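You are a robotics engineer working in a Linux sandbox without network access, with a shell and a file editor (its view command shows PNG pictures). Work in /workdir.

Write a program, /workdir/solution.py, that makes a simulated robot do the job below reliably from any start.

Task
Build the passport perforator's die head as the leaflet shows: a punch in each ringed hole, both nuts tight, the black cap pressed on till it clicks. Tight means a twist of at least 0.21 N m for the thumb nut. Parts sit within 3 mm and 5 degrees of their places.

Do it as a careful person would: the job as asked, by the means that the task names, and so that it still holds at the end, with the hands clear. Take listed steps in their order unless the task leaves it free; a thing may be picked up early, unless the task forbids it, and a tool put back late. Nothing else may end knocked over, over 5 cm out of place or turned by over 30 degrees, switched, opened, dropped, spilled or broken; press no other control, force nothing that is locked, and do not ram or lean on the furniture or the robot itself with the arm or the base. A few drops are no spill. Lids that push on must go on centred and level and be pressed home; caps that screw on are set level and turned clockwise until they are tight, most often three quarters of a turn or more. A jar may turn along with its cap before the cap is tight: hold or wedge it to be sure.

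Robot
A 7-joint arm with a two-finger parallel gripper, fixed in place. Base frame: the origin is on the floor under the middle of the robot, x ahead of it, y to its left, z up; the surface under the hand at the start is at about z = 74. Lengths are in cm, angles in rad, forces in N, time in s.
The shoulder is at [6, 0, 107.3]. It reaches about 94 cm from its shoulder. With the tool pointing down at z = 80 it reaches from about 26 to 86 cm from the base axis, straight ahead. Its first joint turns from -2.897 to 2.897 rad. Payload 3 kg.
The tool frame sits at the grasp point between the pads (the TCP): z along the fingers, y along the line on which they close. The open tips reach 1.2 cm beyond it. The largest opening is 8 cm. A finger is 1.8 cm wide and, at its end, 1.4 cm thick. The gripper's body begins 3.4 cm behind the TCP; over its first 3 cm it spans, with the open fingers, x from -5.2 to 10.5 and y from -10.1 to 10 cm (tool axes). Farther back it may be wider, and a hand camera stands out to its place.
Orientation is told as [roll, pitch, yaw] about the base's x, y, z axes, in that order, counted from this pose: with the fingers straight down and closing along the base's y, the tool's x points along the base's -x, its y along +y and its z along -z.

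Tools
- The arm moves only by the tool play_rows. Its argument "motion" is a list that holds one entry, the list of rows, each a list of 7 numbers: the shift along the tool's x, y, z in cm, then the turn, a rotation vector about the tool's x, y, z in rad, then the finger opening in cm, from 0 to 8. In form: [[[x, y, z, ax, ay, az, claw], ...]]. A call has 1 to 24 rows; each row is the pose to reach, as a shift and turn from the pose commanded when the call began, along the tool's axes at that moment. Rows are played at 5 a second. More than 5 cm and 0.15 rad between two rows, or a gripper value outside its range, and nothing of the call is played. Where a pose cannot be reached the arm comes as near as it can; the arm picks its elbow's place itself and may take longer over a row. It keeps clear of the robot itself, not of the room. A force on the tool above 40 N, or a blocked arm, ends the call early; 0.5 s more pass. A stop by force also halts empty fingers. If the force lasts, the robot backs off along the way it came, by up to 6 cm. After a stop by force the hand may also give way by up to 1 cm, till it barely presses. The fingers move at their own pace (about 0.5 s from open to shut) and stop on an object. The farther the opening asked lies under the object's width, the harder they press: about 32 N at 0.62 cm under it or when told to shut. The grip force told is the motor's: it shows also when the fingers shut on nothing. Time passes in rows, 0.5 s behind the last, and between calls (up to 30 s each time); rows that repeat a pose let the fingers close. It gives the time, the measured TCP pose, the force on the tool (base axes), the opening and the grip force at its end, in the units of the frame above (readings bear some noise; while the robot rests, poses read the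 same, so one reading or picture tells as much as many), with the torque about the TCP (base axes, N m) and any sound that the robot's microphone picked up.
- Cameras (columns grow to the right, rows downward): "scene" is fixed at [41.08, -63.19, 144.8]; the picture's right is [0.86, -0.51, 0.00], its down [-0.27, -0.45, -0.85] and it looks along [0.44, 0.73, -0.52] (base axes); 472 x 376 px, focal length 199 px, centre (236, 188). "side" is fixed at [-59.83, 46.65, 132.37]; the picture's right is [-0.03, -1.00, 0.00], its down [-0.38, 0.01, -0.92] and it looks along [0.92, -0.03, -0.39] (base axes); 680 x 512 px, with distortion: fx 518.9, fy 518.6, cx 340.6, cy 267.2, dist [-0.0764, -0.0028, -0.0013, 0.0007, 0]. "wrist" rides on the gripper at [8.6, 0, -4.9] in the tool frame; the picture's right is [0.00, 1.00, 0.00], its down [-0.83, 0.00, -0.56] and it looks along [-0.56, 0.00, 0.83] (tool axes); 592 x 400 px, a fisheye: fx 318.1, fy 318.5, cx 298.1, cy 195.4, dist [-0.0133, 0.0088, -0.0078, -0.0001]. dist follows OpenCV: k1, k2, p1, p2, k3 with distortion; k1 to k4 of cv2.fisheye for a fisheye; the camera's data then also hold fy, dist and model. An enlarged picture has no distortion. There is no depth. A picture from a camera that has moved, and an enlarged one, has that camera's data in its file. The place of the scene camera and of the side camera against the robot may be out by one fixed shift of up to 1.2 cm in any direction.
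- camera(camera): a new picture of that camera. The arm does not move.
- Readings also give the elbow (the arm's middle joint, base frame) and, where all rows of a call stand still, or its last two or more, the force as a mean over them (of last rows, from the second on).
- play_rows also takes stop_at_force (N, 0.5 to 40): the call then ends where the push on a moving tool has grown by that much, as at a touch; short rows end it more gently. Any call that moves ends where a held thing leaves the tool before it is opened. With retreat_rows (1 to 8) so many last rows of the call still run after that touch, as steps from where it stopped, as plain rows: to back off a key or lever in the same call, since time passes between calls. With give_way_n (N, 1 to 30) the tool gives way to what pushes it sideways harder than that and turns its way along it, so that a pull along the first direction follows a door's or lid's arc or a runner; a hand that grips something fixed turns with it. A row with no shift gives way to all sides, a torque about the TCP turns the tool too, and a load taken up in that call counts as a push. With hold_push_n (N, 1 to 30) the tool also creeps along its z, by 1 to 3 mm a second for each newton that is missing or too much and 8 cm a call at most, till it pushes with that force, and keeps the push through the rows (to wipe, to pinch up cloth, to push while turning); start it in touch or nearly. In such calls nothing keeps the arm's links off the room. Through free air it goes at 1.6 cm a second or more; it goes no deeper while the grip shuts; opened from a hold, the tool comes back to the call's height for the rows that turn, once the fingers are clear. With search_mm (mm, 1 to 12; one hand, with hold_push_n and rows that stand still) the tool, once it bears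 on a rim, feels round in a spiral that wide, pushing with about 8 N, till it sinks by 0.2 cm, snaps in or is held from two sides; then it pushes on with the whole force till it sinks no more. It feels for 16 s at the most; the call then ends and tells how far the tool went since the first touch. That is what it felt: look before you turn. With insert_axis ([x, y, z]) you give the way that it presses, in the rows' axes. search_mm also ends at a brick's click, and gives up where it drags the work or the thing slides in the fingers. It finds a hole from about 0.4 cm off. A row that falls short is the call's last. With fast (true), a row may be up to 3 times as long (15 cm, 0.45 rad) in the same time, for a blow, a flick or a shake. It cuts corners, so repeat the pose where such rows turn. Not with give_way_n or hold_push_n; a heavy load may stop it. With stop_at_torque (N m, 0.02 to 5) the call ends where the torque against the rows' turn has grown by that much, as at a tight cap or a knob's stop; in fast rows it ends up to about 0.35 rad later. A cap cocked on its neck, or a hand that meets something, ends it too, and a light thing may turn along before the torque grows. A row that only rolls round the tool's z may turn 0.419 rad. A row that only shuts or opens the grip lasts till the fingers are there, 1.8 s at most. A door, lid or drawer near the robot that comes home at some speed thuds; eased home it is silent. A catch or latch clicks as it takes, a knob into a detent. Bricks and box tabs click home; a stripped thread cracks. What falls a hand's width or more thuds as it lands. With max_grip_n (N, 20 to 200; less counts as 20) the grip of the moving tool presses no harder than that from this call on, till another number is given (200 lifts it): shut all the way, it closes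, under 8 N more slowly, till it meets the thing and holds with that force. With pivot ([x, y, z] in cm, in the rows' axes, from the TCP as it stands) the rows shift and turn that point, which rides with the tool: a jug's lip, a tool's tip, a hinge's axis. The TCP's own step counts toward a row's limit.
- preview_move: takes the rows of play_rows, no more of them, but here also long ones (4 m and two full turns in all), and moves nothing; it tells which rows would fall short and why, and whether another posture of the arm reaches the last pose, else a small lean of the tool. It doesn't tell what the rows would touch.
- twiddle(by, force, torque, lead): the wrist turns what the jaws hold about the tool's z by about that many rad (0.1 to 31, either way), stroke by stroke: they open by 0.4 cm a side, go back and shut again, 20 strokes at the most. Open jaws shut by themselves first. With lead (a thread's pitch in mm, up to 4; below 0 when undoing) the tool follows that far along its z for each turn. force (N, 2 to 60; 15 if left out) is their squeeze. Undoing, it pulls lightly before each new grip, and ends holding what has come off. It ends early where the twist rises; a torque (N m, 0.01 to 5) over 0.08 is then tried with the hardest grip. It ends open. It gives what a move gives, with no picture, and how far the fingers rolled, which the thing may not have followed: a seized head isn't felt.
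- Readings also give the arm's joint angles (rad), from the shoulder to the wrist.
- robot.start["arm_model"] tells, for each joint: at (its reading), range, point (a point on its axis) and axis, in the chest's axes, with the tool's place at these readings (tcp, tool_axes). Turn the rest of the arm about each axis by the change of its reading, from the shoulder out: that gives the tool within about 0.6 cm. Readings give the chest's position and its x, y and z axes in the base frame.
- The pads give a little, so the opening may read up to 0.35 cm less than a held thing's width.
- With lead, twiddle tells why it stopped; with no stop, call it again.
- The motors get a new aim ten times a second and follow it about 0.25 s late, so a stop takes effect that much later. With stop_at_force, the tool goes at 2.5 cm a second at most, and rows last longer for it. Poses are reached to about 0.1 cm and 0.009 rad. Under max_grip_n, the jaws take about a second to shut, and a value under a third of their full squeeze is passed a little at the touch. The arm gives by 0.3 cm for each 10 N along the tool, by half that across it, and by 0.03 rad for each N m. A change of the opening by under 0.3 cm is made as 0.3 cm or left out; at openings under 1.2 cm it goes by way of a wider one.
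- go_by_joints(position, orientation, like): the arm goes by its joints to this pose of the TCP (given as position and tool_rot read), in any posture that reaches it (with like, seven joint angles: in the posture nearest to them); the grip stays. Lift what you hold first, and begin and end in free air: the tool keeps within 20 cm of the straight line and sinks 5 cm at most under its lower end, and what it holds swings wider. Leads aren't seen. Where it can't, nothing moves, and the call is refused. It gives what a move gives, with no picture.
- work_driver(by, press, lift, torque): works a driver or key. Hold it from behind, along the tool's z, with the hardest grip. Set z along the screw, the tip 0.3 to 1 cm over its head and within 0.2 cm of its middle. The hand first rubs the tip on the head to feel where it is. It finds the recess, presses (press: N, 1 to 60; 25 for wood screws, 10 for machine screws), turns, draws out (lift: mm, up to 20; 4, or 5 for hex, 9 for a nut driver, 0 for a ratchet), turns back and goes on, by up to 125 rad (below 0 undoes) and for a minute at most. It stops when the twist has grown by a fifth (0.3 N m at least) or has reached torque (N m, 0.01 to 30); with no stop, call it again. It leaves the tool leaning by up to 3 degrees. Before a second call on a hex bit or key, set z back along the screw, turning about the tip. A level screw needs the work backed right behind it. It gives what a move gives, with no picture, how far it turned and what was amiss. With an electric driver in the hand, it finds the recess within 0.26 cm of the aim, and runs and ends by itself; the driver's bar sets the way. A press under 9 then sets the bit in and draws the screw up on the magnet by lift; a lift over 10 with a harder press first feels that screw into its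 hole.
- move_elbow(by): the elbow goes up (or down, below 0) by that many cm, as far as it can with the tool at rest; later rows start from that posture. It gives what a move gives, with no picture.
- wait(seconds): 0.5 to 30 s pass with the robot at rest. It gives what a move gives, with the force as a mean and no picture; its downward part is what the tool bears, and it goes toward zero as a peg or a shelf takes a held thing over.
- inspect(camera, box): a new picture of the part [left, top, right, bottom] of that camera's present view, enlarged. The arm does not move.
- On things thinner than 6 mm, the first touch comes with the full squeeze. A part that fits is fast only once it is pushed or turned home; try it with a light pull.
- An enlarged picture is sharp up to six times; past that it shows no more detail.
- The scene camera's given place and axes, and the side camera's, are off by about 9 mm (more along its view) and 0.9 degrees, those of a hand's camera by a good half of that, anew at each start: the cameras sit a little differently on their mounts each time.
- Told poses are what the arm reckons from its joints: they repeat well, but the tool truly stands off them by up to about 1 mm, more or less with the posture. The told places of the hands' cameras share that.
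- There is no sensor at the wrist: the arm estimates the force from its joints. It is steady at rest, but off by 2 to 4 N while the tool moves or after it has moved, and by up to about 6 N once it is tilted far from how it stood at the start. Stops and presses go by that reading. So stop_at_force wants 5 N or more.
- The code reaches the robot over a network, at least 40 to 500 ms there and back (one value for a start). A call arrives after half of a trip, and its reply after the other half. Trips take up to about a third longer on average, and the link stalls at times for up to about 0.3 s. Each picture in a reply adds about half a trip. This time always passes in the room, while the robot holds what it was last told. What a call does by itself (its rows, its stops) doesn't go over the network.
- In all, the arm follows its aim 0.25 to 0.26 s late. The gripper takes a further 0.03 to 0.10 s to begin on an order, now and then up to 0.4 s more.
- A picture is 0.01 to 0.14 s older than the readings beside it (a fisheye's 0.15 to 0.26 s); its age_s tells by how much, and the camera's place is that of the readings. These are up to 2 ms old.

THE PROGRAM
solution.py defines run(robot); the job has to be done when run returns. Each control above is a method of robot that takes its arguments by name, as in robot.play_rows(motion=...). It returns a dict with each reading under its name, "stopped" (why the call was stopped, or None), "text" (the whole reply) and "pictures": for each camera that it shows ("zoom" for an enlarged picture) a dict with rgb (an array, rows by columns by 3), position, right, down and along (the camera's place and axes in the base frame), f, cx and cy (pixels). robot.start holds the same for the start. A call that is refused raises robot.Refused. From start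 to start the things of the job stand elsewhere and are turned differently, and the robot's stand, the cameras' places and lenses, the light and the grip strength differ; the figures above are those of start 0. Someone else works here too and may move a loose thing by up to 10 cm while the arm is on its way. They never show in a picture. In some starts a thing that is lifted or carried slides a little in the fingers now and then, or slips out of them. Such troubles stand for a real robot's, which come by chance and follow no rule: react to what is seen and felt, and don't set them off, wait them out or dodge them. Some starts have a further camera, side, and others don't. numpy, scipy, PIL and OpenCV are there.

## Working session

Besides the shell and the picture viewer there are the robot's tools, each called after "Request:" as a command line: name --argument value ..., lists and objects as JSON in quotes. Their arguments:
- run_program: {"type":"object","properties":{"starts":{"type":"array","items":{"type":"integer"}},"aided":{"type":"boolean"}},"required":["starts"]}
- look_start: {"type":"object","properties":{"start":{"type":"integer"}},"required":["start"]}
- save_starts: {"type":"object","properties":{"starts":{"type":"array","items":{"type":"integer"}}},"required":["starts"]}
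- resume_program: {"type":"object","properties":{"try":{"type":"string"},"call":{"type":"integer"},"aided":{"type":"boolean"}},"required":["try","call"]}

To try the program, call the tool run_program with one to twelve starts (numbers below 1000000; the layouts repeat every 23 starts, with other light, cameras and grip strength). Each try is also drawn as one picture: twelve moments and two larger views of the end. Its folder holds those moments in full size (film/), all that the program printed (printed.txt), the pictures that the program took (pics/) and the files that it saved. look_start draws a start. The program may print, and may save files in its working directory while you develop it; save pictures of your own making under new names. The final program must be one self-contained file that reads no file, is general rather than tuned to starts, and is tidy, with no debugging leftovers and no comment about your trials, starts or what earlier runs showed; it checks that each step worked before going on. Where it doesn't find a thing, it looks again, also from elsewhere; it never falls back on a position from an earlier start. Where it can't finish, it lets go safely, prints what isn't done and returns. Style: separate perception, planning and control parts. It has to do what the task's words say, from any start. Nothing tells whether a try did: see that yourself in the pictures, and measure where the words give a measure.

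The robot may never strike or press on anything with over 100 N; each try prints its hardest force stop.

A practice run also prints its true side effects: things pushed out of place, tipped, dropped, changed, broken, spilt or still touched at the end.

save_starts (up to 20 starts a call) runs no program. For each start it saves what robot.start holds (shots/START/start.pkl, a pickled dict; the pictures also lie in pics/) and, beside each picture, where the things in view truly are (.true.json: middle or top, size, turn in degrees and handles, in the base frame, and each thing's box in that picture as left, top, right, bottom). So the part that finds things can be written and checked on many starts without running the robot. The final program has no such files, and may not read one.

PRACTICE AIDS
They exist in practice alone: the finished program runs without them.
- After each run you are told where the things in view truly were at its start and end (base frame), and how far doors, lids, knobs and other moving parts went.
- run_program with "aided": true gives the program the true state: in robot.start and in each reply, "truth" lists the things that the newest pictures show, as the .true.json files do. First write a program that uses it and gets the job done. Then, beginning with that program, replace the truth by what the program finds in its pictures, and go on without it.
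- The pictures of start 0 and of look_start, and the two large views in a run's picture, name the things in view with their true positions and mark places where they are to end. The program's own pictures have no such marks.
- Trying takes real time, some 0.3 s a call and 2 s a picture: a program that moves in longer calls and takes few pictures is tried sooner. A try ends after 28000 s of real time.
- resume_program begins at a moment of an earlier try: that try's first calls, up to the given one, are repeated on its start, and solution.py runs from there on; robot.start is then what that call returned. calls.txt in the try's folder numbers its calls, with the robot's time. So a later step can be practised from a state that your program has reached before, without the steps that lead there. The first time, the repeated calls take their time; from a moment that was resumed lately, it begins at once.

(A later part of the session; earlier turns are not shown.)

```bash
cd /workdir; cat src/35_fit.py src/40_detect.py src/45_scene.py
```

```text
def edge_field(rgb):
    """For each pixel, how clearly an edge runs there: the doubled angle's cosine and sine."""
    smooth = cv2.GaussianBlur(rgb.astype(np.float32), (0, 0), 0.7)
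    dx, dy = (cv2.Sobel(smooth, -1, *order, scale=1 / 8) for order in ((1, 0), (0, 1)))
    total = np.ones((1, 3), np.float32)
    xx, yy, xy = (cv2.transform(product, total) for product in (dx * dx, dy * dy, dx * dy))
    level = 2 * cv2.GaussianBlur(xx + yy, (0, 0), 2.0) + 12.0
    return cv2.merge([(xx - yy) / level, 2 * xy / level])


def sample(image, pixels, method=cv2.INTER_LINEAR):
    """The image's values at a table of pixels."""
    return cv2.remap(image, pixels.astype(np.float32), None, method)


class Sighting:
    """A thing's edges as one view would show them, less what the hand and other things hide."""

    def __init__(self, view, shape, pose, others):
        self.view, self.pose = view, pose
        eye = view.camera.p
        points, ways = shape.outline(pose.inverse()(eye))
        world = pose(points)
        seen = view.shows(world, shape)
        for other in others:
            if other.pose.distance(pose) < other.shape.radius + shape.radius + 12:
                seen &= ~other.hides(world, eye)
        self.share = seen.mean()
        self.points = points[seen]
        self.pixels = view.pixels(world[seen])
        self.along = unit(view.pixels(pose(self.points + 0.01 * ways[seen])) - self.pixels)
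        self.across = np.c_[-self.along[:, 1], self.along[:, 0]]
        self.scale = view.lens.focal[0] / np.linalg.norm(pose(UP * shape.height / 2) - eye)

    def agreement(self, shifts, turns, blur):
        """For each nudge of the pose, the summed edge response; edges are smeared by blur (cm)."""
        back = self.view.camera.inverse()
        arms = (self.points @ self.pose.R.T) @ (back.R @ turns).transpose(0, 2, 1)
        pixels = self.view.lens.pixels(arms + back(self.pose.p + shifts)[:, None])
        low = np.clip(self.pixels.min(0) - 4 * blur * self.scale - 12, 0, None).astype(int)
        high = (self.pixels.max(0) + 4 * blur * self.scale + 12).astype(int)
        shrink = max(1, int(blur * self.scale / 1.5))
        crop = self.view.rgb[low[1]:high[1], low[0]:high[0]]
        crop = cv2.resize(crop, None, fx=1 / shrink, fy=1 / shrink, interpolation=cv2.INTER_AREA)
        smear = max(0.5, blur * self.scale / shrink)
        field = cv2.GaussianBlur(edge_field(crop), (0, 0), smear) * np.hypot(1, smear / 0.9)
        found = sample(field, (pixels - low + 0.5) / shrink - 0.5)
        x, y = self.across.T
        return np.minimum(found[..., 0] * (x * x - y * y) + found[..., 1] * (2 * x * y), 1).sum(1)

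    def nearest_edges(self, reach):
        """For each point, whether the picture has an edge within reach (cm), and its pixel."""
        span = max(2.5, reach * self.scale)
        steps = np.arange(-np.ceil(span) - 3, np.ceil(span) + 3.1, 0.5)
        across = self.pixels[:, None] + steps[:, None] * self.across[:, None]
        profile = sum(sample(self.view.rgb, across + k * self.along[:, None], cv2.INTER_CUBIC).astype(np.float32)
                      for k in (-1.5, -0.5, 0.5, 1.5)) / 4
        slope = np.linalg.norm(gaussian_filter1d(profile, 1.9, axis=1, order=1), axis=2) * 2
        before, here, after = slope[:, :-2], slope[:, 1:-1], slope[:, 2:]
        merit = ((here >= before) & (here > after) & (here > 2)) * np.sqrt(here) * np.exp(-1.4 * (steps[1:-1] / span) ** 2)
        best = np.arange(len(merit)), merit.argmax(1)
        bend = np.minimum(before[best] - 2 * here[best] + after[best], -1e-6)
        offsets = steps[1:-1][best[1]] + 0.25 * (before[best] - after[best]) / bend
        return merit[best] > 0, self.pixels + offsets[:, None] * self.across

    def equations(self, reach):
        """A row for each edge found: how its miss grows with nudges of the thing and the mount, and the miss."""
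        found, edges = self.nearest_edges(reach)
        camera = self.view.camera
        local = camera.inverse()(self.pose(self.points))
        moved = np.array([self.view.lens.pixels(local + 1e-3 * axis) for axis in np.eye(3)])
        pull = ((moved - self.pixels) * self.across).sum(2).T / 1e-3
        push = pull @ camera.R.T
        misses = ((self.pixels - edges) * self.across).sum(1)
        rows = np.c_[push, np.cross(self.points @ self.pose.R.T, push), -pull, np.cross(pull, local), misses]
        return rows[found] / (0.3 + 0.25 * reach * self.scale)


def robust_step(slopes, misses, start):
    """The step that shrinks most misses and keeps start + step small."""
    step = np.zeros(len(start))
    for _ in range(4):
        weights = 0.25 / (1 + (misses + slopes @ step) ** 2)
        weighted = slopes.T * weights
        step = -np.linalg.solve(weighted @ slopes + np.eye(len(start)), weighted @ misses + start)
    return step


class Matcher:
    """Fits a shape to views.

    A doubt is six spreads: shifts and turns along the given axes, about a pivot that lies by
    the given offset from the thing's origin.
    """

    def __init__(self, shape, views, others=(), axes=np.eye(3), pivot=np.zeros(3)):
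        self.shape, self.views, self.others = shape, views, others
        self.axes = np.kron(np.eye(2), axes)
        self.axes[:3, 3:] = np.cross(pivot, axes.T).T

    def sightings(self, pose):
        middle = pose(UP * self.shape.height / 2)
        near = [view for view in self.views
                if view.lens.covers(view.pixels(middle), -self.shape.radius * view.lens.focal[0] / view.camera.distance(pose))]
        found = [Sighting(view, self.shape, pose, self.others) for view in near]
        found = sorted((s for s in found if len(s.points) > 7), key=lambda s: -s.scale * s.share)
        return found[:7]

    def support(self, pose):
        """How much of the outline the views bear out, from about 0 to 1."""
        sightings = self.sightings(pose)
        total = sum(s.agreement(np.zeros((1, 3)), np.eye(3)[None], 0.03)[0] for s in sightings)
        return total / (sum(len(s.points) for s in sightings) + 5)

    def paint(self, pose):
        """How well the colour of the thing's upper face suits it."""
        if self.shape.paint is None:
            return 1.0
        points = joined(self.shape.top[:4 if not self.shape.round else 1])[0]
        points = pose(points * [0.85, 0.85, 1])
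        colours = [sample(s.view.rgb, s.view.pixels(points)[None])[0] for s in self.sightings(pose)]
        return float(np.mean(self.shape.paint(np.vstack(colours) * self.views[0].mount.balance))) if colours else 0.0

    def search(self, pose, doubt, tries=400):
        """The best pose within a few doubts: rounds of ever closer random nudges."""
        random = np.random.default_rng(0)
        doubt = np.array(doubt, float)
        lever = max(self.shape.radius, self.shape.height / 2)
        size = max(doubt[:3].max(), lever * doubt[3:].max() / 2)
        best, share = np.zeros((1, 6)), 1.0
        while share * size > 0.05:
            centre = pose.nudged(self.axes @ best[0])
            sightings = self.sightings(centre)
            nudges = np.vstack([best, best[np.arange(tries) % len(best)] + random.normal(size=(tries, 6)) * doubt * share])
            nudges = np.clip(nudges, -3 * doubt, 3 * doubt)
            relative = (nudges - best[0]) @ self.axes.T
            turns = Rotation.from_rotvec(relative[:, 3:]).as_matrix()
            score = sum((s.agreement(relative[:, :3], turns, 0.45 * share * size + 0.03) for s in sightings), np.zeros(len(nudges)))
            best = nudges[np.argsort(-score, kind="stable")[:12]]
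            share *= 0.62
        return pose.nudged(self.axes @ best[0])

    def equations(self, pose, reach):
        return np.vstack([np.zeros((0, 13))] + [s.equations(reach) for s in self.sightings(pose)])

    def refine(self, pose, doubt, reaches=(0.15, 0.08, 0.04), start=None):
        """The pose that lays the outline on the nearest edges; the doubt counts from the given pose."""
        basis = self.axes * np.array(doubt, float)
        nudge = np.zeros(6)
        if start is not None:
            nudge = np.linalg.pinv(basis) @ np.r_[start.p - pose.p, turn_vector(start.R @ pose.R.T)]
        for reach in reaches:
            rows = self.equations(pose.nudged(basis @ nudge), reach)
            nudge += robust_step(rows[:, :6] @ basis, rows[:, 12], nudge)
        return pose.nudged(basis @ nudge)

    def fit(self, pose, doubt):
        """The fitted pose and its support."""
        pose = self.refine(pose, doubt, start=self.search(pose, doubt))
        return pose, self.support(pose)


def adjust(mount, views, things, doubt):
    """Corrects the mount, by the fingers and by things that stand on the table, and the things' places with it."""
    level = np.array([0.3, 0.3, 0, 0, 0, 0.03])
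    fingers = finger_fronts(views[0].gap)
    for reach in (0.35, 0.25, 0.15, 0.1, 0.06):
        blocks = [Matcher(thing.shape, views, [t for t in things if t is not thing]).equations(thing.pose, reach)
                  for thing in things]
        on_hand = np.vstack([Sighting(view, fingers, view.tool, []).equations(min(reach, 0.2)) for view in views[::2]])
        rows = np.vstack(blocks + [on_hand])
        slopes = np.c_[rows[:, 6:12] * doubt, block_diag(*(block[:, :6] * level for block in blocks), on_hand[:, :0])]
        steps = robust_step(slopes, rows[:, 12], np.zeros(slopes.shape[1])).reshape(-1, 6)
        mount.pose = mount.pose @ Pose.of(steps[0] * doubt)
        for thing, step in zip(things, steps[1:]):
            thing.pose = thing.pose.nudged(step * level)
class Overview:
    """The views laid over each other on level planes: edges at a plane's height coincide."""

    CELL = 0.2
    HEIGHTS = (0.7, 1.6, 2.45, 3.7)

    def __init__(self, views, low, high, hiding=()):
        self.origin = np.array(low, float)
        self.size = tuple(int(n) for n in (np.array(high) - low) / self.CELL)
        self.edges = np.zeros((len(self.HEIGHTS), *self.size[::-1], 3), np.float32)
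        self.colour = np.zeros((*self.size[::-1], 4), np.float32)
        for view in views:
            self.add(view, hiding)
        self.coverage = self.colour[..., 3]
        self.colour = self.colour[..., :3] / (self.coverage[..., None] + 1e-3) * views[0].mount.balance
        self.edges = self.edges[..., :2] / (self.edges[..., 2:] + 0.6)

    def add(self, view, hiding):
        foot, above = view.camera.p[:2], view.camera.p[2] - TABLE
        half = 300
        cell = 1.15 * above / half
        offsets = np.stack(np.meshgrid(*[np.arange(-half, half + 1, 10) * cell] * 2), -1)
        coarse = view.pixels(np.dstack([foot + offsets, np.full(offsets.shape[:2], TABLE)]))
        grid = np.stack(np.meshgrid(*[np.arange(2 * half + 1, dtype=np.float32) / 10] * 2), -1)
        pixels = sample(coarse.astype(np.float32), grid)
        plan = sample(view.rgb, pixels, cv2.INTER_CUBIC)
        weight = cv2.erode(sample(view.uncovered(hiding), pixels, cv2.INTER_NEAREST), np.ones((9, 9), np.uint8))
        weight = weight * ramp(np.hypot(*(grid * 10 - half).T), half, 0.6 * half).astype(np.float32)
        edges = cv2.GaussianBlur(np.dstack([edge_field(plan) * weight[..., None], weight]), (0, 0), 0.7)

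        def laid(image, height):
            zoom = cell * (1 - height / above) / self.CELL
            shift = (foot - self.origin) / self.CELL - zoom * half
            return cv2.warpAffine(image, np.c_[zoom * np.eye(2), shift], self.size)

        for plane, height in zip(self.edges, self.HEIGHTS):
            plane += laid(edges, height)
        self.colour += laid(np.dstack([plan * weight[..., None], weight]), 1.2)

    def response(self, planes, curves, pose, coarseness):
        """At each cell, how well the curves' edges show, turned as in the pose and set there."""
        points, ways = joined(curves)
        points, ways = pose(points), unit((ways @ pose.R.T)[:, :2])
        levels = abs(points[:, 2:] - self.HEIGHTS).argmin(1)
        half = int(abs(points[:, :2]).max() / (self.CELL * coarseness)) + 2
        kernels = np.zeros((len(planes), 2, 2 * half + 1, 2 * half + 1), np.float32)
        cells = points[:, :2] / (self.CELL * coarseness) + half
        for corner in itertools.product((0, 1), repeat=2):
            near = np.floor(cells).astype(int) + corner
            share = (1 - abs(cells - near)).prod(1) / len(points)
            np.add.at(kernels, (levels, 0, *near.T[::-1]), share * (ways[:, 1] ** 2 - ways[:, 0] ** 2))
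            np.add.at(kernels, (levels, 1, *near.T[::-1]), share * -2 * ways[:, 0] * ways[:, 1])
        return coarseness * sum(cv2.filter2D(planes[level][k], -1, kernels[level, k]) for level in set(levels) for k in (0, 1))

    def paint(self, shape, pose, coarseness):
        """At each cell, how well the colour suits the shape, turned as in the pose and set there."""
        outline = pose(shape.cloud)[:, :2] * 0.85 / (self.CELL * coarseness)
        half = int(abs(outline).max()) + 1
        kernel = np.zeros((2 * half + 1,) * 2, np.float32)
        cv2.fillConvexPoly(kernel, cv2.convexHull(np.rint(outline + half).astype(np.int32)), 1)
        return cv2.filter2D(shape.paint(shrunk(self.colour, coarseness)).astype(np.float32), -1, kernel / kernel.sum())

    def candidates(self, shape, postures, count, taken):
        """The likeliest poses of a shape in any of the postures, away from things already found."""
        coarseness = 1 if shape.radius < 3 else 2
        unexplained = 1 - self.footprints(taken)
        planes = [[shrunk(plane[..., k] * unexplained, coarseness) for k in (0, 1)] for plane in self.edges]
        best, choice = -1, 0
        for k, (pose, curves) in enumerate(postures):
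            score = self.response(planes, curves, pose, coarseness)
            if shape.paint:
                score *= 0.15 + 0.85 * self.paint(shape, pose, coarseness)
            choice, best = np.where(score > best, k, choice), np.maximum(score, best)
        rows, columns = np.nonzero((best == maximum_filter(best, 7)) & (best > 0.02))
        order = np.argsort(-best[rows, columns])[:count]
        places = self.origin + (np.c_[columns, rows][order] * coarseness + (coarseness - 1) / 2) * self.CELL
        return [postures[k][0].shifted((*place, TABLE)) for k, place in zip(choice[rows, columns][order], places)]

    def table_colour(self):
        """The colour of the table top, which is the large bright area."""
        colours = self.colour[self.coverage > 0.5]
        brightness = colours.sum(1)
        return np.median(colours[brightness > np.percentile(brightness, 70)], axis=0)

    def footprints(self, things):
        mask = np.zeros(self.size[::-1], np.float32)
        for thing in things:
            for solid in thing.shape.solids:
                cells = np.rint((thing.pose(solid.surface(0.6))[:, :2] - self.origin) / self.CELL).astype(np.int32)
                cv2.fillConvexPoly(mask, cv2.convexHull(cells), 1)
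        return cv2.dilate(mask, np.ones((3, 3), np.uint8))


def shrunk(image, factor):
    return image if factor == 1 else cv2.resize(image, None, fx=1 / factor, fy=1 / factor, interpolation=cv2.INTER_AREA)


def find_leaflet(spots, views):
    """The leaflet, from the spots of its print, which lie in one leaning plane; or None."""
    spots = spots[(spots[:, 2] > TABLE + 2) & (spots[:, 2] < TABLE + 27) & (np.hypot(*spots[:, :2].T) < 135)]
    setback = (spots[:, 2] - TABLE) * np.tan(LEAFLET_LEAN)
    on_face, facing = np.zeros(len(spots), bool), 0.0
    for yaw in np.arange(0, 2 * np.pi, 0.01):
        depths = spots @ turn(yaw * UP)[:, 1] - setback
        close = abs(depths[:, None] - depths[::3]) < 0.5
        if close.size and close.sum(0).max() > on_face.sum():
            on_face, facing = close[:, close.sum(0).argmax()], yaw
    if on_face.sum() < 15:
        return None
    axes = turn(facing * UP)
    along, depths, _ = (spots[on_face] @ axes).T
    origin = axes @ (np.mean(np.percentile(along, (2, 98))), np.median(depths - setback[on_face]), TABLE)
    rough = Pose(origin, axes @ turn((-LEAFLET_LEAN, 0, 0)))
    return Thing(LEAFLET, Matcher(LEAFLET, views, axes=axes).fit(rough, (2.0, 0.3, 0, 0, 0, 0.015))[0])


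RESTING_TILTS = {SPRING: [np.pi / 2], PUNCH: [np.pi / 2 - 0.12], NUT: [np.pi / 2, np.pi], CAP: [np.pi / 2, np.pi]}
LEAST_RATING = 0.27


def resting(shape, tilt, yaw):
    """The pose of a shape tipped over by the tilt, with its middle over the origin and its lowest point level with it."""
    axes = turn(yaw * UP) @ turn((0, tilt, 0))
    x, y, _ = axes[:, 2] * shape.height / 2
    return Pose((-x, -y, -(shape.cloud @ axes[2]).min()), axes)


def postures(shape, fallen):
    """The ways a shape may stand about or have fallen, each with the edges that then show from above."""
    if not shape.round:
        heights = (0, 0.8, 1.4) if shape in PLATES else (0,)
        return [(Pose.level(0, 0, z, yaw), shape.top) for yaw in np.arange(0, np.pi, np.pi / 45) for z in heights]
    if not fallen:
        return [(Pose(), shape.top)]
    poses = [resting(shape, tilt, yaw) for tilt in RESTING_TILTS[shape] for yaw in np.arange(24 if tilt < 2 else 1) * np.pi / 12]
    return [(pose, [shape.outline(pose.inverse()(100 * UP))]) for pose in poses]


def usual_doubt(shape, pose):
    """How a thing of this shape may be off a rough pose in which it rests."""
    if shape in PLATES:
        return np.array([0.4, 0.4, 0.5, 0.12, 0.12, 0.05])
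    if shape.round:
        return np.array([0.15, 0.15, 0, 0, 0, 0.1 * (abs(pose.R[2, 2]) < 0.98)])
    return np.array([0.3, 0.3, 0, 0, 0, 0.03])


def overlap(thing, other):
    """Whether two things would have to share their space."""
    points = other.pose.inverse()(thing.cloud())
    inside = np.any([solid.distance(points) < 0.15 for solid in other.shape.solids], axis=0)
    return inside.mean() > 0.2 or np.linalg.norm(thing.middle - other.middle) < 0.9


class TableTop:
    """Where the table top is: what has its colour, and what that encloses."""

    def __init__(self, overview):
        like = (np.ptp(np.log((overview.colour + 8) / np.add(TABLE_COLOUR, 8)), axis=-1) < 0.16) & (overview.colour[..., 0] > 150)
        like = cv2.morphologyEx(like.astype(np.uint8), cv2.MORPH_OPEN, np.ones((21, 21), np.uint8))
        _, areas, sizes, _ = cv2.connectedComponentsWithStats(like)
        rows, columns = np.nonzero(areas == 1 + sizes[1:, cv2.CC_STAT_AREA].argmax())
        self.outline = ConvexHull(overview.origin + np.c_[columns, rows] * overview.CELL).equations

    def holds(self, points):
        return (points[:, :2] @ self.outline[:, :2].T + self.outline[:, 2]).max() < 0


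class Scene:
    """The things on the table as last seen; the stack is the shoe and the parts seated on it."""

    SEARCH_ORDER = (SHOE, BLOCK, HOLDER, BACKING_PLATE, DIE_PLATE, SPRING, CAP, REST, NUT, PUNCH)

    def __init__(self):
        self.things, self.seated, self.held, self.table = [], [], [], None

    def all(self, shape):
        return [thing for thing in self.things if thing.shape is shape]

    def loose(self, shape):
        return [thing for thing in self.all(shape) if thing not in self.seated]

    def others(self, *things):
        return [thing for thing in self.things if thing not in things]

    def lacking(self, shape):
        return shape.count - sum(thing.shape is shape for thing in self.things + self.held)

    def missing(self):
        return [shape for shape in self.SEARCH_ORDER if self.lacking(shape)]

    def forget(self, thing):
        self.things = self.others(thing)

    def take(self, thing):
        self.things, self.held = self.others(thing), [thing]

    def put(self, thing):
        self.things, self.held = self.things + [thing], []

    def survey(self, views, low, high):
        """Calibrates the camera on views of the whole table and finds the things in them."""
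        mount, self.things = views[0].mount, []
        spots = calibrate(mount, views)
        mount.balance = mount.balance * TABLE_COLOUR / Overview(views[::3], low, high).table_colour()
        self.search(views, Overview(views, low, high), (SHOE, BLOCK, SPRING, CAP))
        if self.things:
            adjust(mount, views, self.things, np.array([0.3, 0.3, 0.3, 0.005, 0.005, 0.005]))
        self.things += filter(None, [find_leaflet(spots, views)])
        overview = Overview(views, low, high, self.all(LEAFLET))
        self.table = TableTop(overview)
        self.search(views, overview, self.missing())

    def search(self, views, overview, shapes, fallen=False):
        """Adds the missing things of these shapes, as far as the views bear them out."""
        for shape in shapes:
            count = self.lacking(shape)
            matcher = Matcher(shape, views, self.things)
            roughs = [pose for way in {False, fallen and shape.round}
                      for pose in overview.candidates(shape, postures(shape, way), count + 4, self.things)]
            fits = [matcher.fit(pose, usual_doubt(shape, pose)) for pose in roughs]
            fits = [(pose, support * (0.3 + 0.7 * matcher.paint(pose))) for pose, support in fits]
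            for pose, rating in sorted(fits, key=lambda fit: -fit[1]):
                thing = Thing(shape, pose)
                if rating > LEAST_RATING and self.lacking(shape) and not any(overlap(thing, other) for other in self.things):
                    self.things = self.things + [thing]

    def revise(self, views, centre, radius):
        """Checks the things round a place against new views, and looks there for those that are missing."""
        self.track_stack(views)
        for thing in self.near(centre, radius):
            if self.in_sight(thing, views) and not self.track(thing, views, usual_doubt(thing.shape, thing.pose) / 2):
                self.forget(thing)
        overview = Overview(views, centre[:2] - radius - 14, centre[:2] + radius + 14, self.all(LEAFLET))
        self.search(views, overview, self.missing(), fallen=True)

    def near(self, centre, radius):
        """The things round a place that stand by themselves."""
        return [thing for thing in self.others(*self.stack()) if thing.shape is not LEAFLET
                and np.linalg.norm((thing.middle - centre)[:2]) < radius + thing.shape.radius / 2]

    def in_sight(self, thing, views):
        return any(s.share > 0.55 for s in Matcher(thing.shape, views, self.others(thing)).sightings(thing.pose))

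    def still_there(self, thing, views):
        """Whether the views show a thing near its place, which is left as it is."""
        return Matcher(thing.shape, views, self.others(thing)).fit(thing.pose, usual_doubt(thing.shape, thing.pose) / 2)[1] > 0.15

    def locate(self, thing, views, doubt, **frame):
        """Where the views show a thing; None if they don't show it near its place."""
        pose, rating = Matcher(thing.shape, views, self.others(thing), **frame).fit(thing.pose, doubt)
        return pose if rating > LEAST_RATING else None

    def track(self, thing, views, doubt, **frame):
        """Sets a thing to where the views show it; False if they don't."""
        pose = self.locate(thing, views, doubt, **frame)
        thing.pose = pose or thing.pose
        return pose is not None

    def stack(self):
        return self.all(SHOE) + self.seated

    def move_stack(self, base, pose):
        """Sets one part of the stack to a pose and takes the rest along."""
        shift = pose @ base.pose.inverse()
        for thing in self.stack():
            thing.pose = (shift @ thing.pose).squared()

    def track_stack(self, views, base=None):
        """Sets the stack to where the views show it, and then more closely by one of its parts."""
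        shoe = self.stack()[0]
        level = Pose.level(*shoe.pose.p[:2], TABLE, shoe.pose.yaw)
        matcher = Matcher(Group(self.stack()), views, self.others(*self.stack()))
        pose, rating = matcher.fit(level, (0.2, 0.2, 0.07, 0.002, 0.002, 0.015))
        if rating < LEAST_RATING:
            return False
        self.move_stack(shoe, pose)
        if base:
            matcher = Matcher(base.shape, views, self.others(base))
            self.move_stack(base, matcher.refine(base.pose, (0.04, 0.04, 0.03, 0.001, 0.001, 0.003), (0.08, 0.04)))
        return True
```

```bash
cd /workdir; cat src/50_kinematics.py src/55_plan.py src/60_arm.py
```

```text
# =====================================================================================
# Planning
# =====================================================================================


class Kinematics:
    """What the arm can reach, and paths that keep its last joint in range."""

    ELBOW_BEND = 0.62
    JOINT_MARGIN = 0.12

    def __init__(self, start):
        model = start["arm_model"]
        chest = Pose(start["chest position"], np.array(start["chest axes"]).T)
        self.zero = np.array(model["at"])
        self.points = chest(model["point"])
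        self.axes = unit(np.array(model["axis"]) @ chest.R.T)
        tool_axes = Rotation.from_matrix(np.array(model["tool_axes"]).T).as_matrix()
        self.tool = chest @ Pose(model["tcp"], tool_axes)
        self.low, self.high = np.array(model["range"]).T + [[self.JOINT_MARGIN], [-self.JOINT_MARGIN]]
        self.low[3] = self.ELBOW_BEND
        self.mid_spin = (self.low[6] + self.high[6]) / 2

    def forward(self, joints):
        """The tool's pose, and each joint's place and axis."""
        R, shift = np.eye(3), np.zeros(3)
        points, axes = [], []
        for point, axis, angle in zip(self.points, self.axes, joints - self.zero):
            points.append(R @ point + shift)
            axes.append(R @ axis)
            R = R @ turn(axis * angle)
            shift = points[-1] - R @ point
        return Pose(shift, R) @ self.tool, np.array(points), np.array(axes)

    def solve(self, pose):
        """Joint angles that reach the pose with the elbow up, or None."""
        radius, bearing, _, spin = self.polar(pose)[:4]
        joints = np.clip([bearing, radius / 50 - 0.8, 0, 3.6 - radius / 32, 0, 1.1, spin], self.low, self.high)
        ease = np.array([1, 1, 0.1, 1, 1, 1, 1])
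        for _ in range(40):
            tool, points, axes = self.forward(joints)
            error = np.r_[(pose.p - tool.p) / 30, cv2.Rodrigues(pose.R @ tool.R.T)[0].ravel()]
            if np.linalg.norm(error) < 1e-3:
                return joints if abs(joints[2]) < 0.9 else None
            jacobian = np.vstack([np.cross(axes, tool.p - points).T / 30, axes.T])
            free = ease.copy()
            for _ in range(2):
                weighted = jacobian * free
                step = weighted.T @ np.linalg.solve(weighted @ jacobian.T + 1e-3 * np.eye(6), error)
                free[((joints <= self.low) & (step < 0)) | ((joints >= self.high) & (step > 0))] = 0
            if np.abs(step).max() < 2e-4:
                break
            joints = np.clip(joints + step * min(1, 0.4 / np.abs(step).max()), self.low, self.high)
        return None

    def bearing(self, point):
        return np.arctan2(point[1] - self.points[0, 1], point[0] - self.points[0, 0])

    def spin(self, pose):
        """About the last joint's angle."""
        return wrap(self.bearing(pose.p) - hand_yaw(pose.R), self.mid_spin)

    def polar(self, pose):
        """Radius, bearing, height, spin, pitch and roll."""
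        radius = np.linalg.norm(pose.p[:2] - self.points[0, :2])
        return np.array([radius, self.bearing(pose.p), pose.p[2], self.spin(pose), *hand_angles(pose.R)[1:]])

    def from_polar(self, radius, bearing, height, spin, pitch=0.0, roll=0.0):
        x, y = self.points[0, :2] + radius * np.array([np.cos(bearing), np.sin(bearing)])
        return Pose((x, y, height), hand_axes(bearing - spin, pitch, roll))

    def sweep(self, start, end):
        """Poses from start (left out) to end, swinging round the shoulder."""
        a, b = self.polar(start), self.polar(end)
        length = np.linalg.norm((b - a)[:3] * [1, max(a[0], b[0]), 1])
        angle = abs((b - a)[1] - (b - a)[3]) + np.linalg.norm((b - a)[4:])
        count = int(max(length / 4.0, angle / 0.135)) + 1
        return [self.from_polar(*(a + (b - a) * k / count)) for k in range(1, count + 1)]


def straight(start, end, step=2.5):
    """Poses from start (left out) to end on a line, at most a step apart."""
    count = int(max(start.distance(end) / step, start.angle(end) / 0.135)) + 1
    return [start.toward(end, k / count) for k in range(1, count + 1)]


@dataclass
class Seat:
    """Where a part goes on its base, how far over that it begins to engage and from how high it may drop home."""
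    shape: Shape
    base: Shape
    place: tuple
    entry: float
    drop: float

    def pose(self, base):
        return base.pose @ Pose(self.place)


ASSEMBLY = [[Seat(DIE_PLATE, SHOE, (0, 0, 1.8), 7.2, 0.9)],
            [Seat(SPRING, SHOE, (x, 0, 2.4), 6.6, 2.4) for x in POSTS],
            [Seat(HOLDER, SHOE, (0, 0, 4.9), 4.1, 0.6)],
            [Seat(PUNCH, HOLDER, (x, y, -1.8), 2.8, 1.5) for x, y in RINGED_HOLES],
            [Seat(BACKING_PLATE, SHOE, (0, 0, 6.9), 2.1, 0.15)],
            [Seat(NUT, SHOE, (x, 0, 8.25), 0.75, 0.0) for x in POSTS],
            [Seat(CAP, BACKING_PLATE, (0, 0, 0.7), 1.0, 0.0)]]
ROUND_GRIPS = {SPRING: (1.9, 2.0), PUNCH: (3.3, 1.3), NUT: (1.05, 2.8), CAP: (1.05, 2.8), BACKING_PLATE: (1.15, 1.6)}
REVERSIBLE = (SPRING, DIE_PLATE)
FINGER_ROOM = 1.0


@dataclass
class Grasp:
    """A hand pose at a part, and the part's width there."""
    tool: Pose
    width: float


@dataclass
class Load:
    """A part in the hand; the grip is its pose in the tool's frame."""
    thing: Thing
    grip: Pose
    width: float


@dataclass
class Placing:
    """A pose for the load, and how far over it the fingers have to let go."""
    goal: Pose
    drop: float


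def cheapest(options, further_cost):
    """Of (cost, option) pairs, the best with the further cost added, and its whole cost."""
    best, least = None, np.inf
    for cost, option in sorted(options, key=lambda pair: pair[0]):
        if cost > least - 0.15:
            break
        cost += further_cost(option)
        if cost < least:
            best, least = option, cost
    return best, least


def spun(pose, shape):
    """The poses that look the same as this one."""
    return [pose @ Pose.level(0, 0, 0, yaw) for yaw in np.linspace(0, 2 * np.pi, 36 if shape.round else 2, endpoint=False)]


def round_grasps(thing):
    """Grasps across a round part or shank, with their costs."""
    height, width = ROUND_GRIPS[thing.shape]
    first = np.arctan2(thing.pose.R[2, 1], thing.pose.R[2, 0])
    pitches = [0, *np.outer([0.15, 0.3, 0.45, 0.6, 0.75, 0.9, 1.2, 1.57, 2.0, 2.35], [-1, 1]).ravel()]
    rolls = (0, -0.15, 0.15) if thing.shape in (SPRING, NUT, CAP) else (0,)
    for yaw, pitch, roll in itertools.product(first + np.arange(24) * np.pi / 12, pitches, rolls):
        axes = hand_axes(yaw, pitch, roll)
        for depth, aside in itertools.product((0.4, 0.6, 0.85, 1.1), (0, 0.5) if 0.2 < abs(pitch) < 0.8 else (0,)):
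            on_pad = np.array([-aside * np.sign(axes[2, 0]), 0, depth])
            cost = 2.5 * abs(pitch) + 12 * abs(roll) + depth + 2 * aside
            yield cost, Grasp(thing.pose @ Pose(height * UP - axes @ on_pad, axes), width)


def flat_grasps(thing):
    """Grasps across a plate's width, with their costs; the hand may be more upright than the plate."""
    thickness = thing.shape.solids[0].high[2]
    slant = np.arcsin(thing.pose.R[2, 1])
    rolls = np.linspace(0, -slant, int(abs(slant) / 0.045) + 1)
    for end, pitch, roll in itertools.product((0, np.pi), np.arange(-0.75, 0.76, 0.15), rolls):
        axes = turn((roll, 0, 0)) @ hand_axes(end, pitch)
        tips = 1.2 * np.cos(pitch) + 0.9 * abs(np.sin(pitch)) - PLATE_WIDTH / 2 * abs(np.sin(roll))
        for along, bite in itertools.product(np.arange(-6.5, 6.6, 0.5), {thickness - 0.13, 0.47, 0.36, 0.27}):
            cost = 2.5 * abs(pitch) + 4 * abs(roll) + 0.12 * along ** 2 + 0.6 / bite
            yield cost, Grasp(thing.pose @ Pose((along, 0, thickness - bite + tips), axes), PLATE_WIDTH)


def box_gaps(boxes, points):
    """The distance of each point (a column) from the nearest box."""
    squares = [(np.maximum(np.maximum(box.low[:, None] - points, points - box.high[:, None]), 0) ** 2).sum(0) for box in boxes]
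    return np.sqrt(np.min(squares, axis=0))


class Planner:
    """Finds hand poses and paths that the arm reaches and that keep clear of the given things."""

    HOVER = 6.0
    LEAST_DOWN = 0.55
    BODY = [box.grown(0.25) for box in HAND_BOXES]
    SHUT_FINGER = finger_boxes(0)[1::2]
    CORNERS = np.vstack([box.corners() for box in BODY])

    def __init__(self, kinematics, things, start):
        self.kinematics, self.start = kinematics, start
        self.leaflets = [thing for thing in things if thing.shape is LEAFLET]
        clouds = [thing.cloud() for thing in things] + [leaflet.pose(LEAFLET.bounds.grown(0.4).surface(1.2)) for leaflet in self.leaflets]
        self.points = np.ascontiguousarray(np.vstack(clouds).T)

    def clearance(self, tool, gap, enough):
        """The least room between the hand and any thing, as far as it is less than enough."""
        x, y, z = local = tool.R.T @ (self.points - tool.p[:, None])
        np.abs(y, out=y)
        by_body = (z < enough - 3.1) & (y < enough + 10.7) & (x > -5.8 - enough) & (x < enough + 11.7)
        by_fingers = (z < enough + 1.2) & (y < enough + gap / 2 + 2.8) & (abs(x) < enough + 1.1)
        return min(box_gaps(self.BODY, local[:, by_body]).min(initial=enough),
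                   box_gaps(self.SHUT_FINGER, local[:, by_fingers] - [[0], [gap / 2], [0]]).min(initial=enough))

    def load_clearance(self, tool, load, enough):
        local = (tool @ load.grip).inverse()(self.points.T)
        near = local[abs(local).max(1) < load.thing.shape.radius + load.thing.shape.height + enough]
        return min(solid.distance(near).min(initial=enough) for solid in load.thing.shape.solids)

    def height(self, tool, gap, load=None):
        """How far the hand, with its load if given, is over the table."""
        x, y, z = abs(tool.R[2])
        lowest = min((self.CORNERS @ tool.R[2]).min(), -0.9 * x - (gap / 2 + 1.45) * y - 1.2 * z)
        if load:
            lowest = min(lowest, (load.grip(load.thing.shape.cloud) @ tool.R[2]).min())
        return tool.p[2] + lowest - TABLE

    def strain(self, tool):
        """A cost for the arm's posture; infinite where it doesn't reach or comes near the leaflet."""
        joints = self.kinematics.solve(tool)
        if joints is None:
            return np.inf
        forearm = np.linspace(*self.kinematics.forward(joints)[1][[3, 5]], 6)
        if any(LEAFLET.solids[0].distance(leaflet.pose.inverse()(forearm)).min() < 8 for leaflet in self.leaflets):
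            return np.inf
        return 0.8 * ramp(joints[3], 0.95, self.kinematics.ELBOW_BEND) + 0.5 * ramp(abs(joints[[2, 4]]).max(), 0.5, 2.0)

    def travel(self, tool):
        return 0.06 * abs(self.kinematics.spin(tool) - self.kinematics.spin(self.start))

    def descent_cost(self, tool, gap, rise):
        """A cost for coming straight down to a pose; infinite where that can't be done."""
        height = self.height(tool, gap)
        if height < 0.04 or (room := self.clearance(tool, gap, 0.8)) < 0.06:
            return np.inf
        room = min(room, *(self.clearance(tool.raised(lift), gap, 0.8) for lift in (1.2, rise / 2, rise)))
        if room < 0.06 or (strain := self.strain(tool)) == np.inf:
            return np.inf
        return 0.25 / room - 0.25 / 0.8 + 2 * ramp(height, 0.11, 0.04) + strain + self.strain(tool.raised(rise)) / 2

    def grasp(self, thing, use_cost):
        """The best grasp, or None, and its cost; use_cost rates a load for what follows."""
        options = [*(round_grasps(thing) if thing.shape in ROUND_GRIPS else ()), *(flat_grasps(thing) if thing.shape in PLATES else ())]
        options = [(cost + self.travel(grasp.tool), grasp) for cost, grasp in options if grasp.tool.R[2, 2] < -self.LEAST_DOWN]
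        uses = {}

        def further_cost(grasp):
            grip = grasp.tool.inverse() @ thing.pose
            gap = grasp.width + FINGER_ROOM
            cost = self.descent_cost(grasp.tool, gap, self.HOVER)
            if cost == np.inf or box_gaps(finger_boxes(gap)[:2] + self.BODY[:4], grip(thing.shape.cloud).T).min() < 0.12:
                return np.inf
            kind = tuple(np.round([*grip.p, *grip.R[:, 2], 0 if thing.shape.round else grip.R[0, 0]], 2))
            if kind not in uses:
                uses[kind] = use_cost(Load(thing, grip, grasp.width))
            return cost + uses[kind]

        return cheapest(options, further_cost)

    def placing(self, load, goals, entry, most_drop):
        """The best way to bring the load straight down to one of the goals, or None, and its cost."""
        back = load.grip.inverse()
        travels = [(self.travel(goal @ back), goal) for goal in goals if (goal @ back).R[2, 2] < -self.LEAST_DOWN]
        options = [(0.5 * drop + travel, Placing(goal, drop)) for travel, goal in travels for drop in np.arange(0, most_drop + 0.01, 0.15)]
        return cheapest(options, lambda placing: self.descent_cost((placing.goal @ back).raised(placing.drop),
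                                                                   load.width + FINGER_ROOM, entry - placing.drop + 2.5))

    def route(self, end, gap, load=None):
        """Poses from the start to the end, over or round everything; or None."""
        first, last = self.kinematics.polar(self.start), self.kinematics.polar(end)
        lowest = max(pose.p[2] + 5.0 - self.height(pose, gap, load) for pose in (self.start, end))
        level, widest = max(first[2], last[2], lowest), max(first[0], last[0])

        def room(pose):
            return min(self.clearance(pose, gap, 2.2), self.load_clearance(pose, load, 2.2) if load else 2.2)

        def passable(pose):
            needed = min(2.2, *(0.8 * end_room + 0.25 * pose.distance(near) for near, end_room in ends))
            return room(pose) >= needed and self.height(pose, gap, load) > 0.5

        ends = [(pose, min(room(pose), 1.0) - 0.1) for pose in (self.start, end)]
        detours = sorted(itertools.product((0, 2, 5, 9, 15, 24), (0, 6, 13, 21, 30)), key=sum)
        for rise, pull in detours:
            vias = [self.kinematics.from_polar(max(min(radius, widest - pull), 38), bearing, level + rise, *angles)
                    for radius, bearing, _, *angles in (first, last)]
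            stops = [self.start, *vias, end]
            path = [pose for a, b in zip(stops, stops[1:]) for pose in self.kinematics.sweep(a, b) + [b]
                    if a.distance(b) + a.angle(b) > 0.01] or [end]
            if all(map(passable, path)) and all(self.strain(pose) < np.inf for pose in vias + path[1::3]):
                return path
        return None

    def viewpoints(self, centre, distance, gap):
        """Hand poses from which the camera sees a place from several sides."""
        poses = []
        for spin, lean in ((-3.0, 0.15), (-1.5, 0.4), (0.0, 0.45), (1.4, 0.35)):
            axes = hand_axes(self.kinematics.bearing(centre) - spin, CAMERA_SLANT - lean)
            pose = Pose(centre - axes @ (CAMERA_PLACE + distance * CAMERA_AHEAD), axes)
            inward = unit((self.kinematics.points[0] - centre) * [1, 1, 0])
            nearby = (pose.shifted(inward * pull + UP * rise) for pull, rise in ((0, 0), (-8, 0), (7, 3), (14, 6), (21, 9)))
            poses += itertools.islice((p for p in nearby if self.strain(p) < 0.8 and self.clearance(p, gap, 2.0) > 1.9), 1)
        return poses if self.kinematics.spin(self.start) < -0.8 else poses[::-1]

    def free_spots(self, shape, table, near):
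        """Level poses on the table with room round them for a part and the fingers, the handiest first."""
        outline = shape.bounds.grown(2.5).surface(1.5)
        outline = outline[outline[:, 2] == outline[:, 2].min()]
        taken = cKDTree(self.points[:2].T)
        bearings = self.kinematics.bearing(near) + np.arange(-1.2, 1.21, 0.06)
        yaws = (0,) if shape.round else np.arange(4) * np.pi / 4
        spots = [Pose.level(*self.kinematics.from_polar(radius, bearing, 0, 0).p[:2], TABLE, bearing + yaw)
                 for radius in range(42, 75, 4) for bearing in bearings for yaw in yaws]
        spots.sort(key=lambda spot: np.linalg.norm(spot.p - near))
        return (spot for spot in spots if table.holds(spot(outline)) and taken.query(spot(outline)[:, :2])[0].min() > 1.2)
# =====================================================================================
# Control
# =====================================================================================


class Mishap(Exception):
    """A step didn't work; it may be tried again."""


class Arm:
    """Moves the hand through poses given in the base frame."""

    ROWS_PER_CALL = 24

    def __init__(self, robot):
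        self.robot, self.claw, self.sounds, self.load = robot, 8.0, [], None
        self.read(robot.start)
        self.aim = self.pose

    def read(self, reply):
        self.pose = Pose(reply["position"], Rotation.from_euler("xyz", reply["tool_rot"]).as_matrix() @ FINGERS_DOWN)
        self.gap, self.joints, self.stopped = reply["finger_gap"], reply["joint angles"], reply.get("stopped")
        self.short = "out of reach" in reply.get("text", "")
        self.sounds += [line for line in reply.get("text", "").splitlines() if line.startswith("heard")]

    def play(self, path, claws=None, **options):
        """Goes through the poses; False if the arm was stopped or fell short."""
        claws = claws or [self.claw] * len(path)
        self.claw = claws[-1]
        for first in range(0, len(path), self.ROWS_PER_CALL):
            poses = path[first:first + self.ROWS_PER_CALL]
            steps = [self.aim.inverse() @ pose for pose in poses]
            rows = [np.r_[step.p, turn_vector(step.R), claw].tolist() for step, claw in zip(steps, claws[first:])]
            self.read(self.robot.play_rows(motion=[rows], **options))
            if self.stopped or self.short:
                self.aim = self.pose
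                return False
            self.aim = poses[-1]
        self.aim = self.aim.toward(self.pose, 0.5)
        return True

    def swing(self, pose, joints):
        """Goes by the joints to a pose in free air, in the given posture; False if there is no way."""
        angles = Rotation.from_matrix(pose.R @ FINGERS_DOWN).as_euler("xyz")
        try:
            self.read(self.robot.go_by_joints(position=pose.p.tolist(), orientation=angles.tolist(), like=joints.tolist()))
        except self.robot.Refused:
            return False
        self.aim = self.pose
        if self.stopped:
            raise Mishap(f"the arm was stopped ({self.stopped})")
        return True

    def move(self, pose):
        """Goes straight to a pose in free air and comes to rest there."""
        if not self.play(straight(self.aim, pose) + [pose]):
            raise Mishap(f"the arm was stopped ({self.stopped or 'out of reach'})")

    def feel(self, pose, step=0.4, force=7.0):
        """Goes straight toward a pose, slowly at last, till it is there or touches something; tells how far short it is."""
        near = pose.toward(self.aim, min(1, 0.45 / (pose.distance(self.aim) + 1e-6)))
        self.play(straight(self.aim, near, step) + straight(near, pose, min(step, 0.12)), stop_at_force=force)
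        return self.pose.distance(pose)

    def line_up(self, pose):
        """Comes down the last bit to a pose, as exactly as the joints allow."""
        self.move(pose.raised(0.5))
        for height in (0.25, 0.1, 0.0):
            if height < 0.25 and np.linalg.norm((self.pose.p - pose.p)[:2]) < 0.04 and self.pose.angle(pose) < 0.007:
                break
            self.move(pose.raised(height))

    def wiggle(self):
        """Circles ever wider under a light push, to slip off a rim."""
        start = self.aim
        shares = np.linspace(0, 1, 21)[1:]
        path = [start.nudged(np.array([0.18 * s * np.cos(16 * s), 0.18 * s * np.sin(16 * s), -0.15, 0, 0, 0.01 * np.sin(25 * s)]))
                for s in shares]
        self.play(path + [start.raised(-0.15)], stop_at_force=25)

    def set_fingers(self, claw):
        self.play([self.aim], [claw])

    def twiddle(self, **options):
        self.read(self.robot.twiddle(**options))
        self.aim, self.claw = self.pose, self.gap


class Eye:
    """Takes views with the wrist camera."""

    def __init__(self, robot, arm):
        self.robot, self.arm = robot, arm
        self.mount = Mount(arm.pose, robot.camera(camera="wrist")["pictures"]["wrist"])

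    def situation(self):
        return self.arm.pose, self.arm.gap, self.mount, self.arm.load

    def view(self):
        return View(self.robot.camera(camera="wrist")["pictures"]["wrist"], *self.situation())

    def close_up(self, centre, radius):
        """An enlarged view of a place."""
        lens = self.mount.lens
        local = (self.arm.pose @ self.mount.pose).inverse()(centre)
        half = np.clip(radius / np.linalg.norm(local) * lens.focal[0], 50, 190)
        middle = np.clip(lens.pixels(local), half, lens.size - half)
        box = [int(side) for side in (*(middle - half), *(middle + half))]
        picture = self.robot.inspect(camera="wrist", box=box)["pictures"]["zoom"]
        return View(picture, *self.situation())
```

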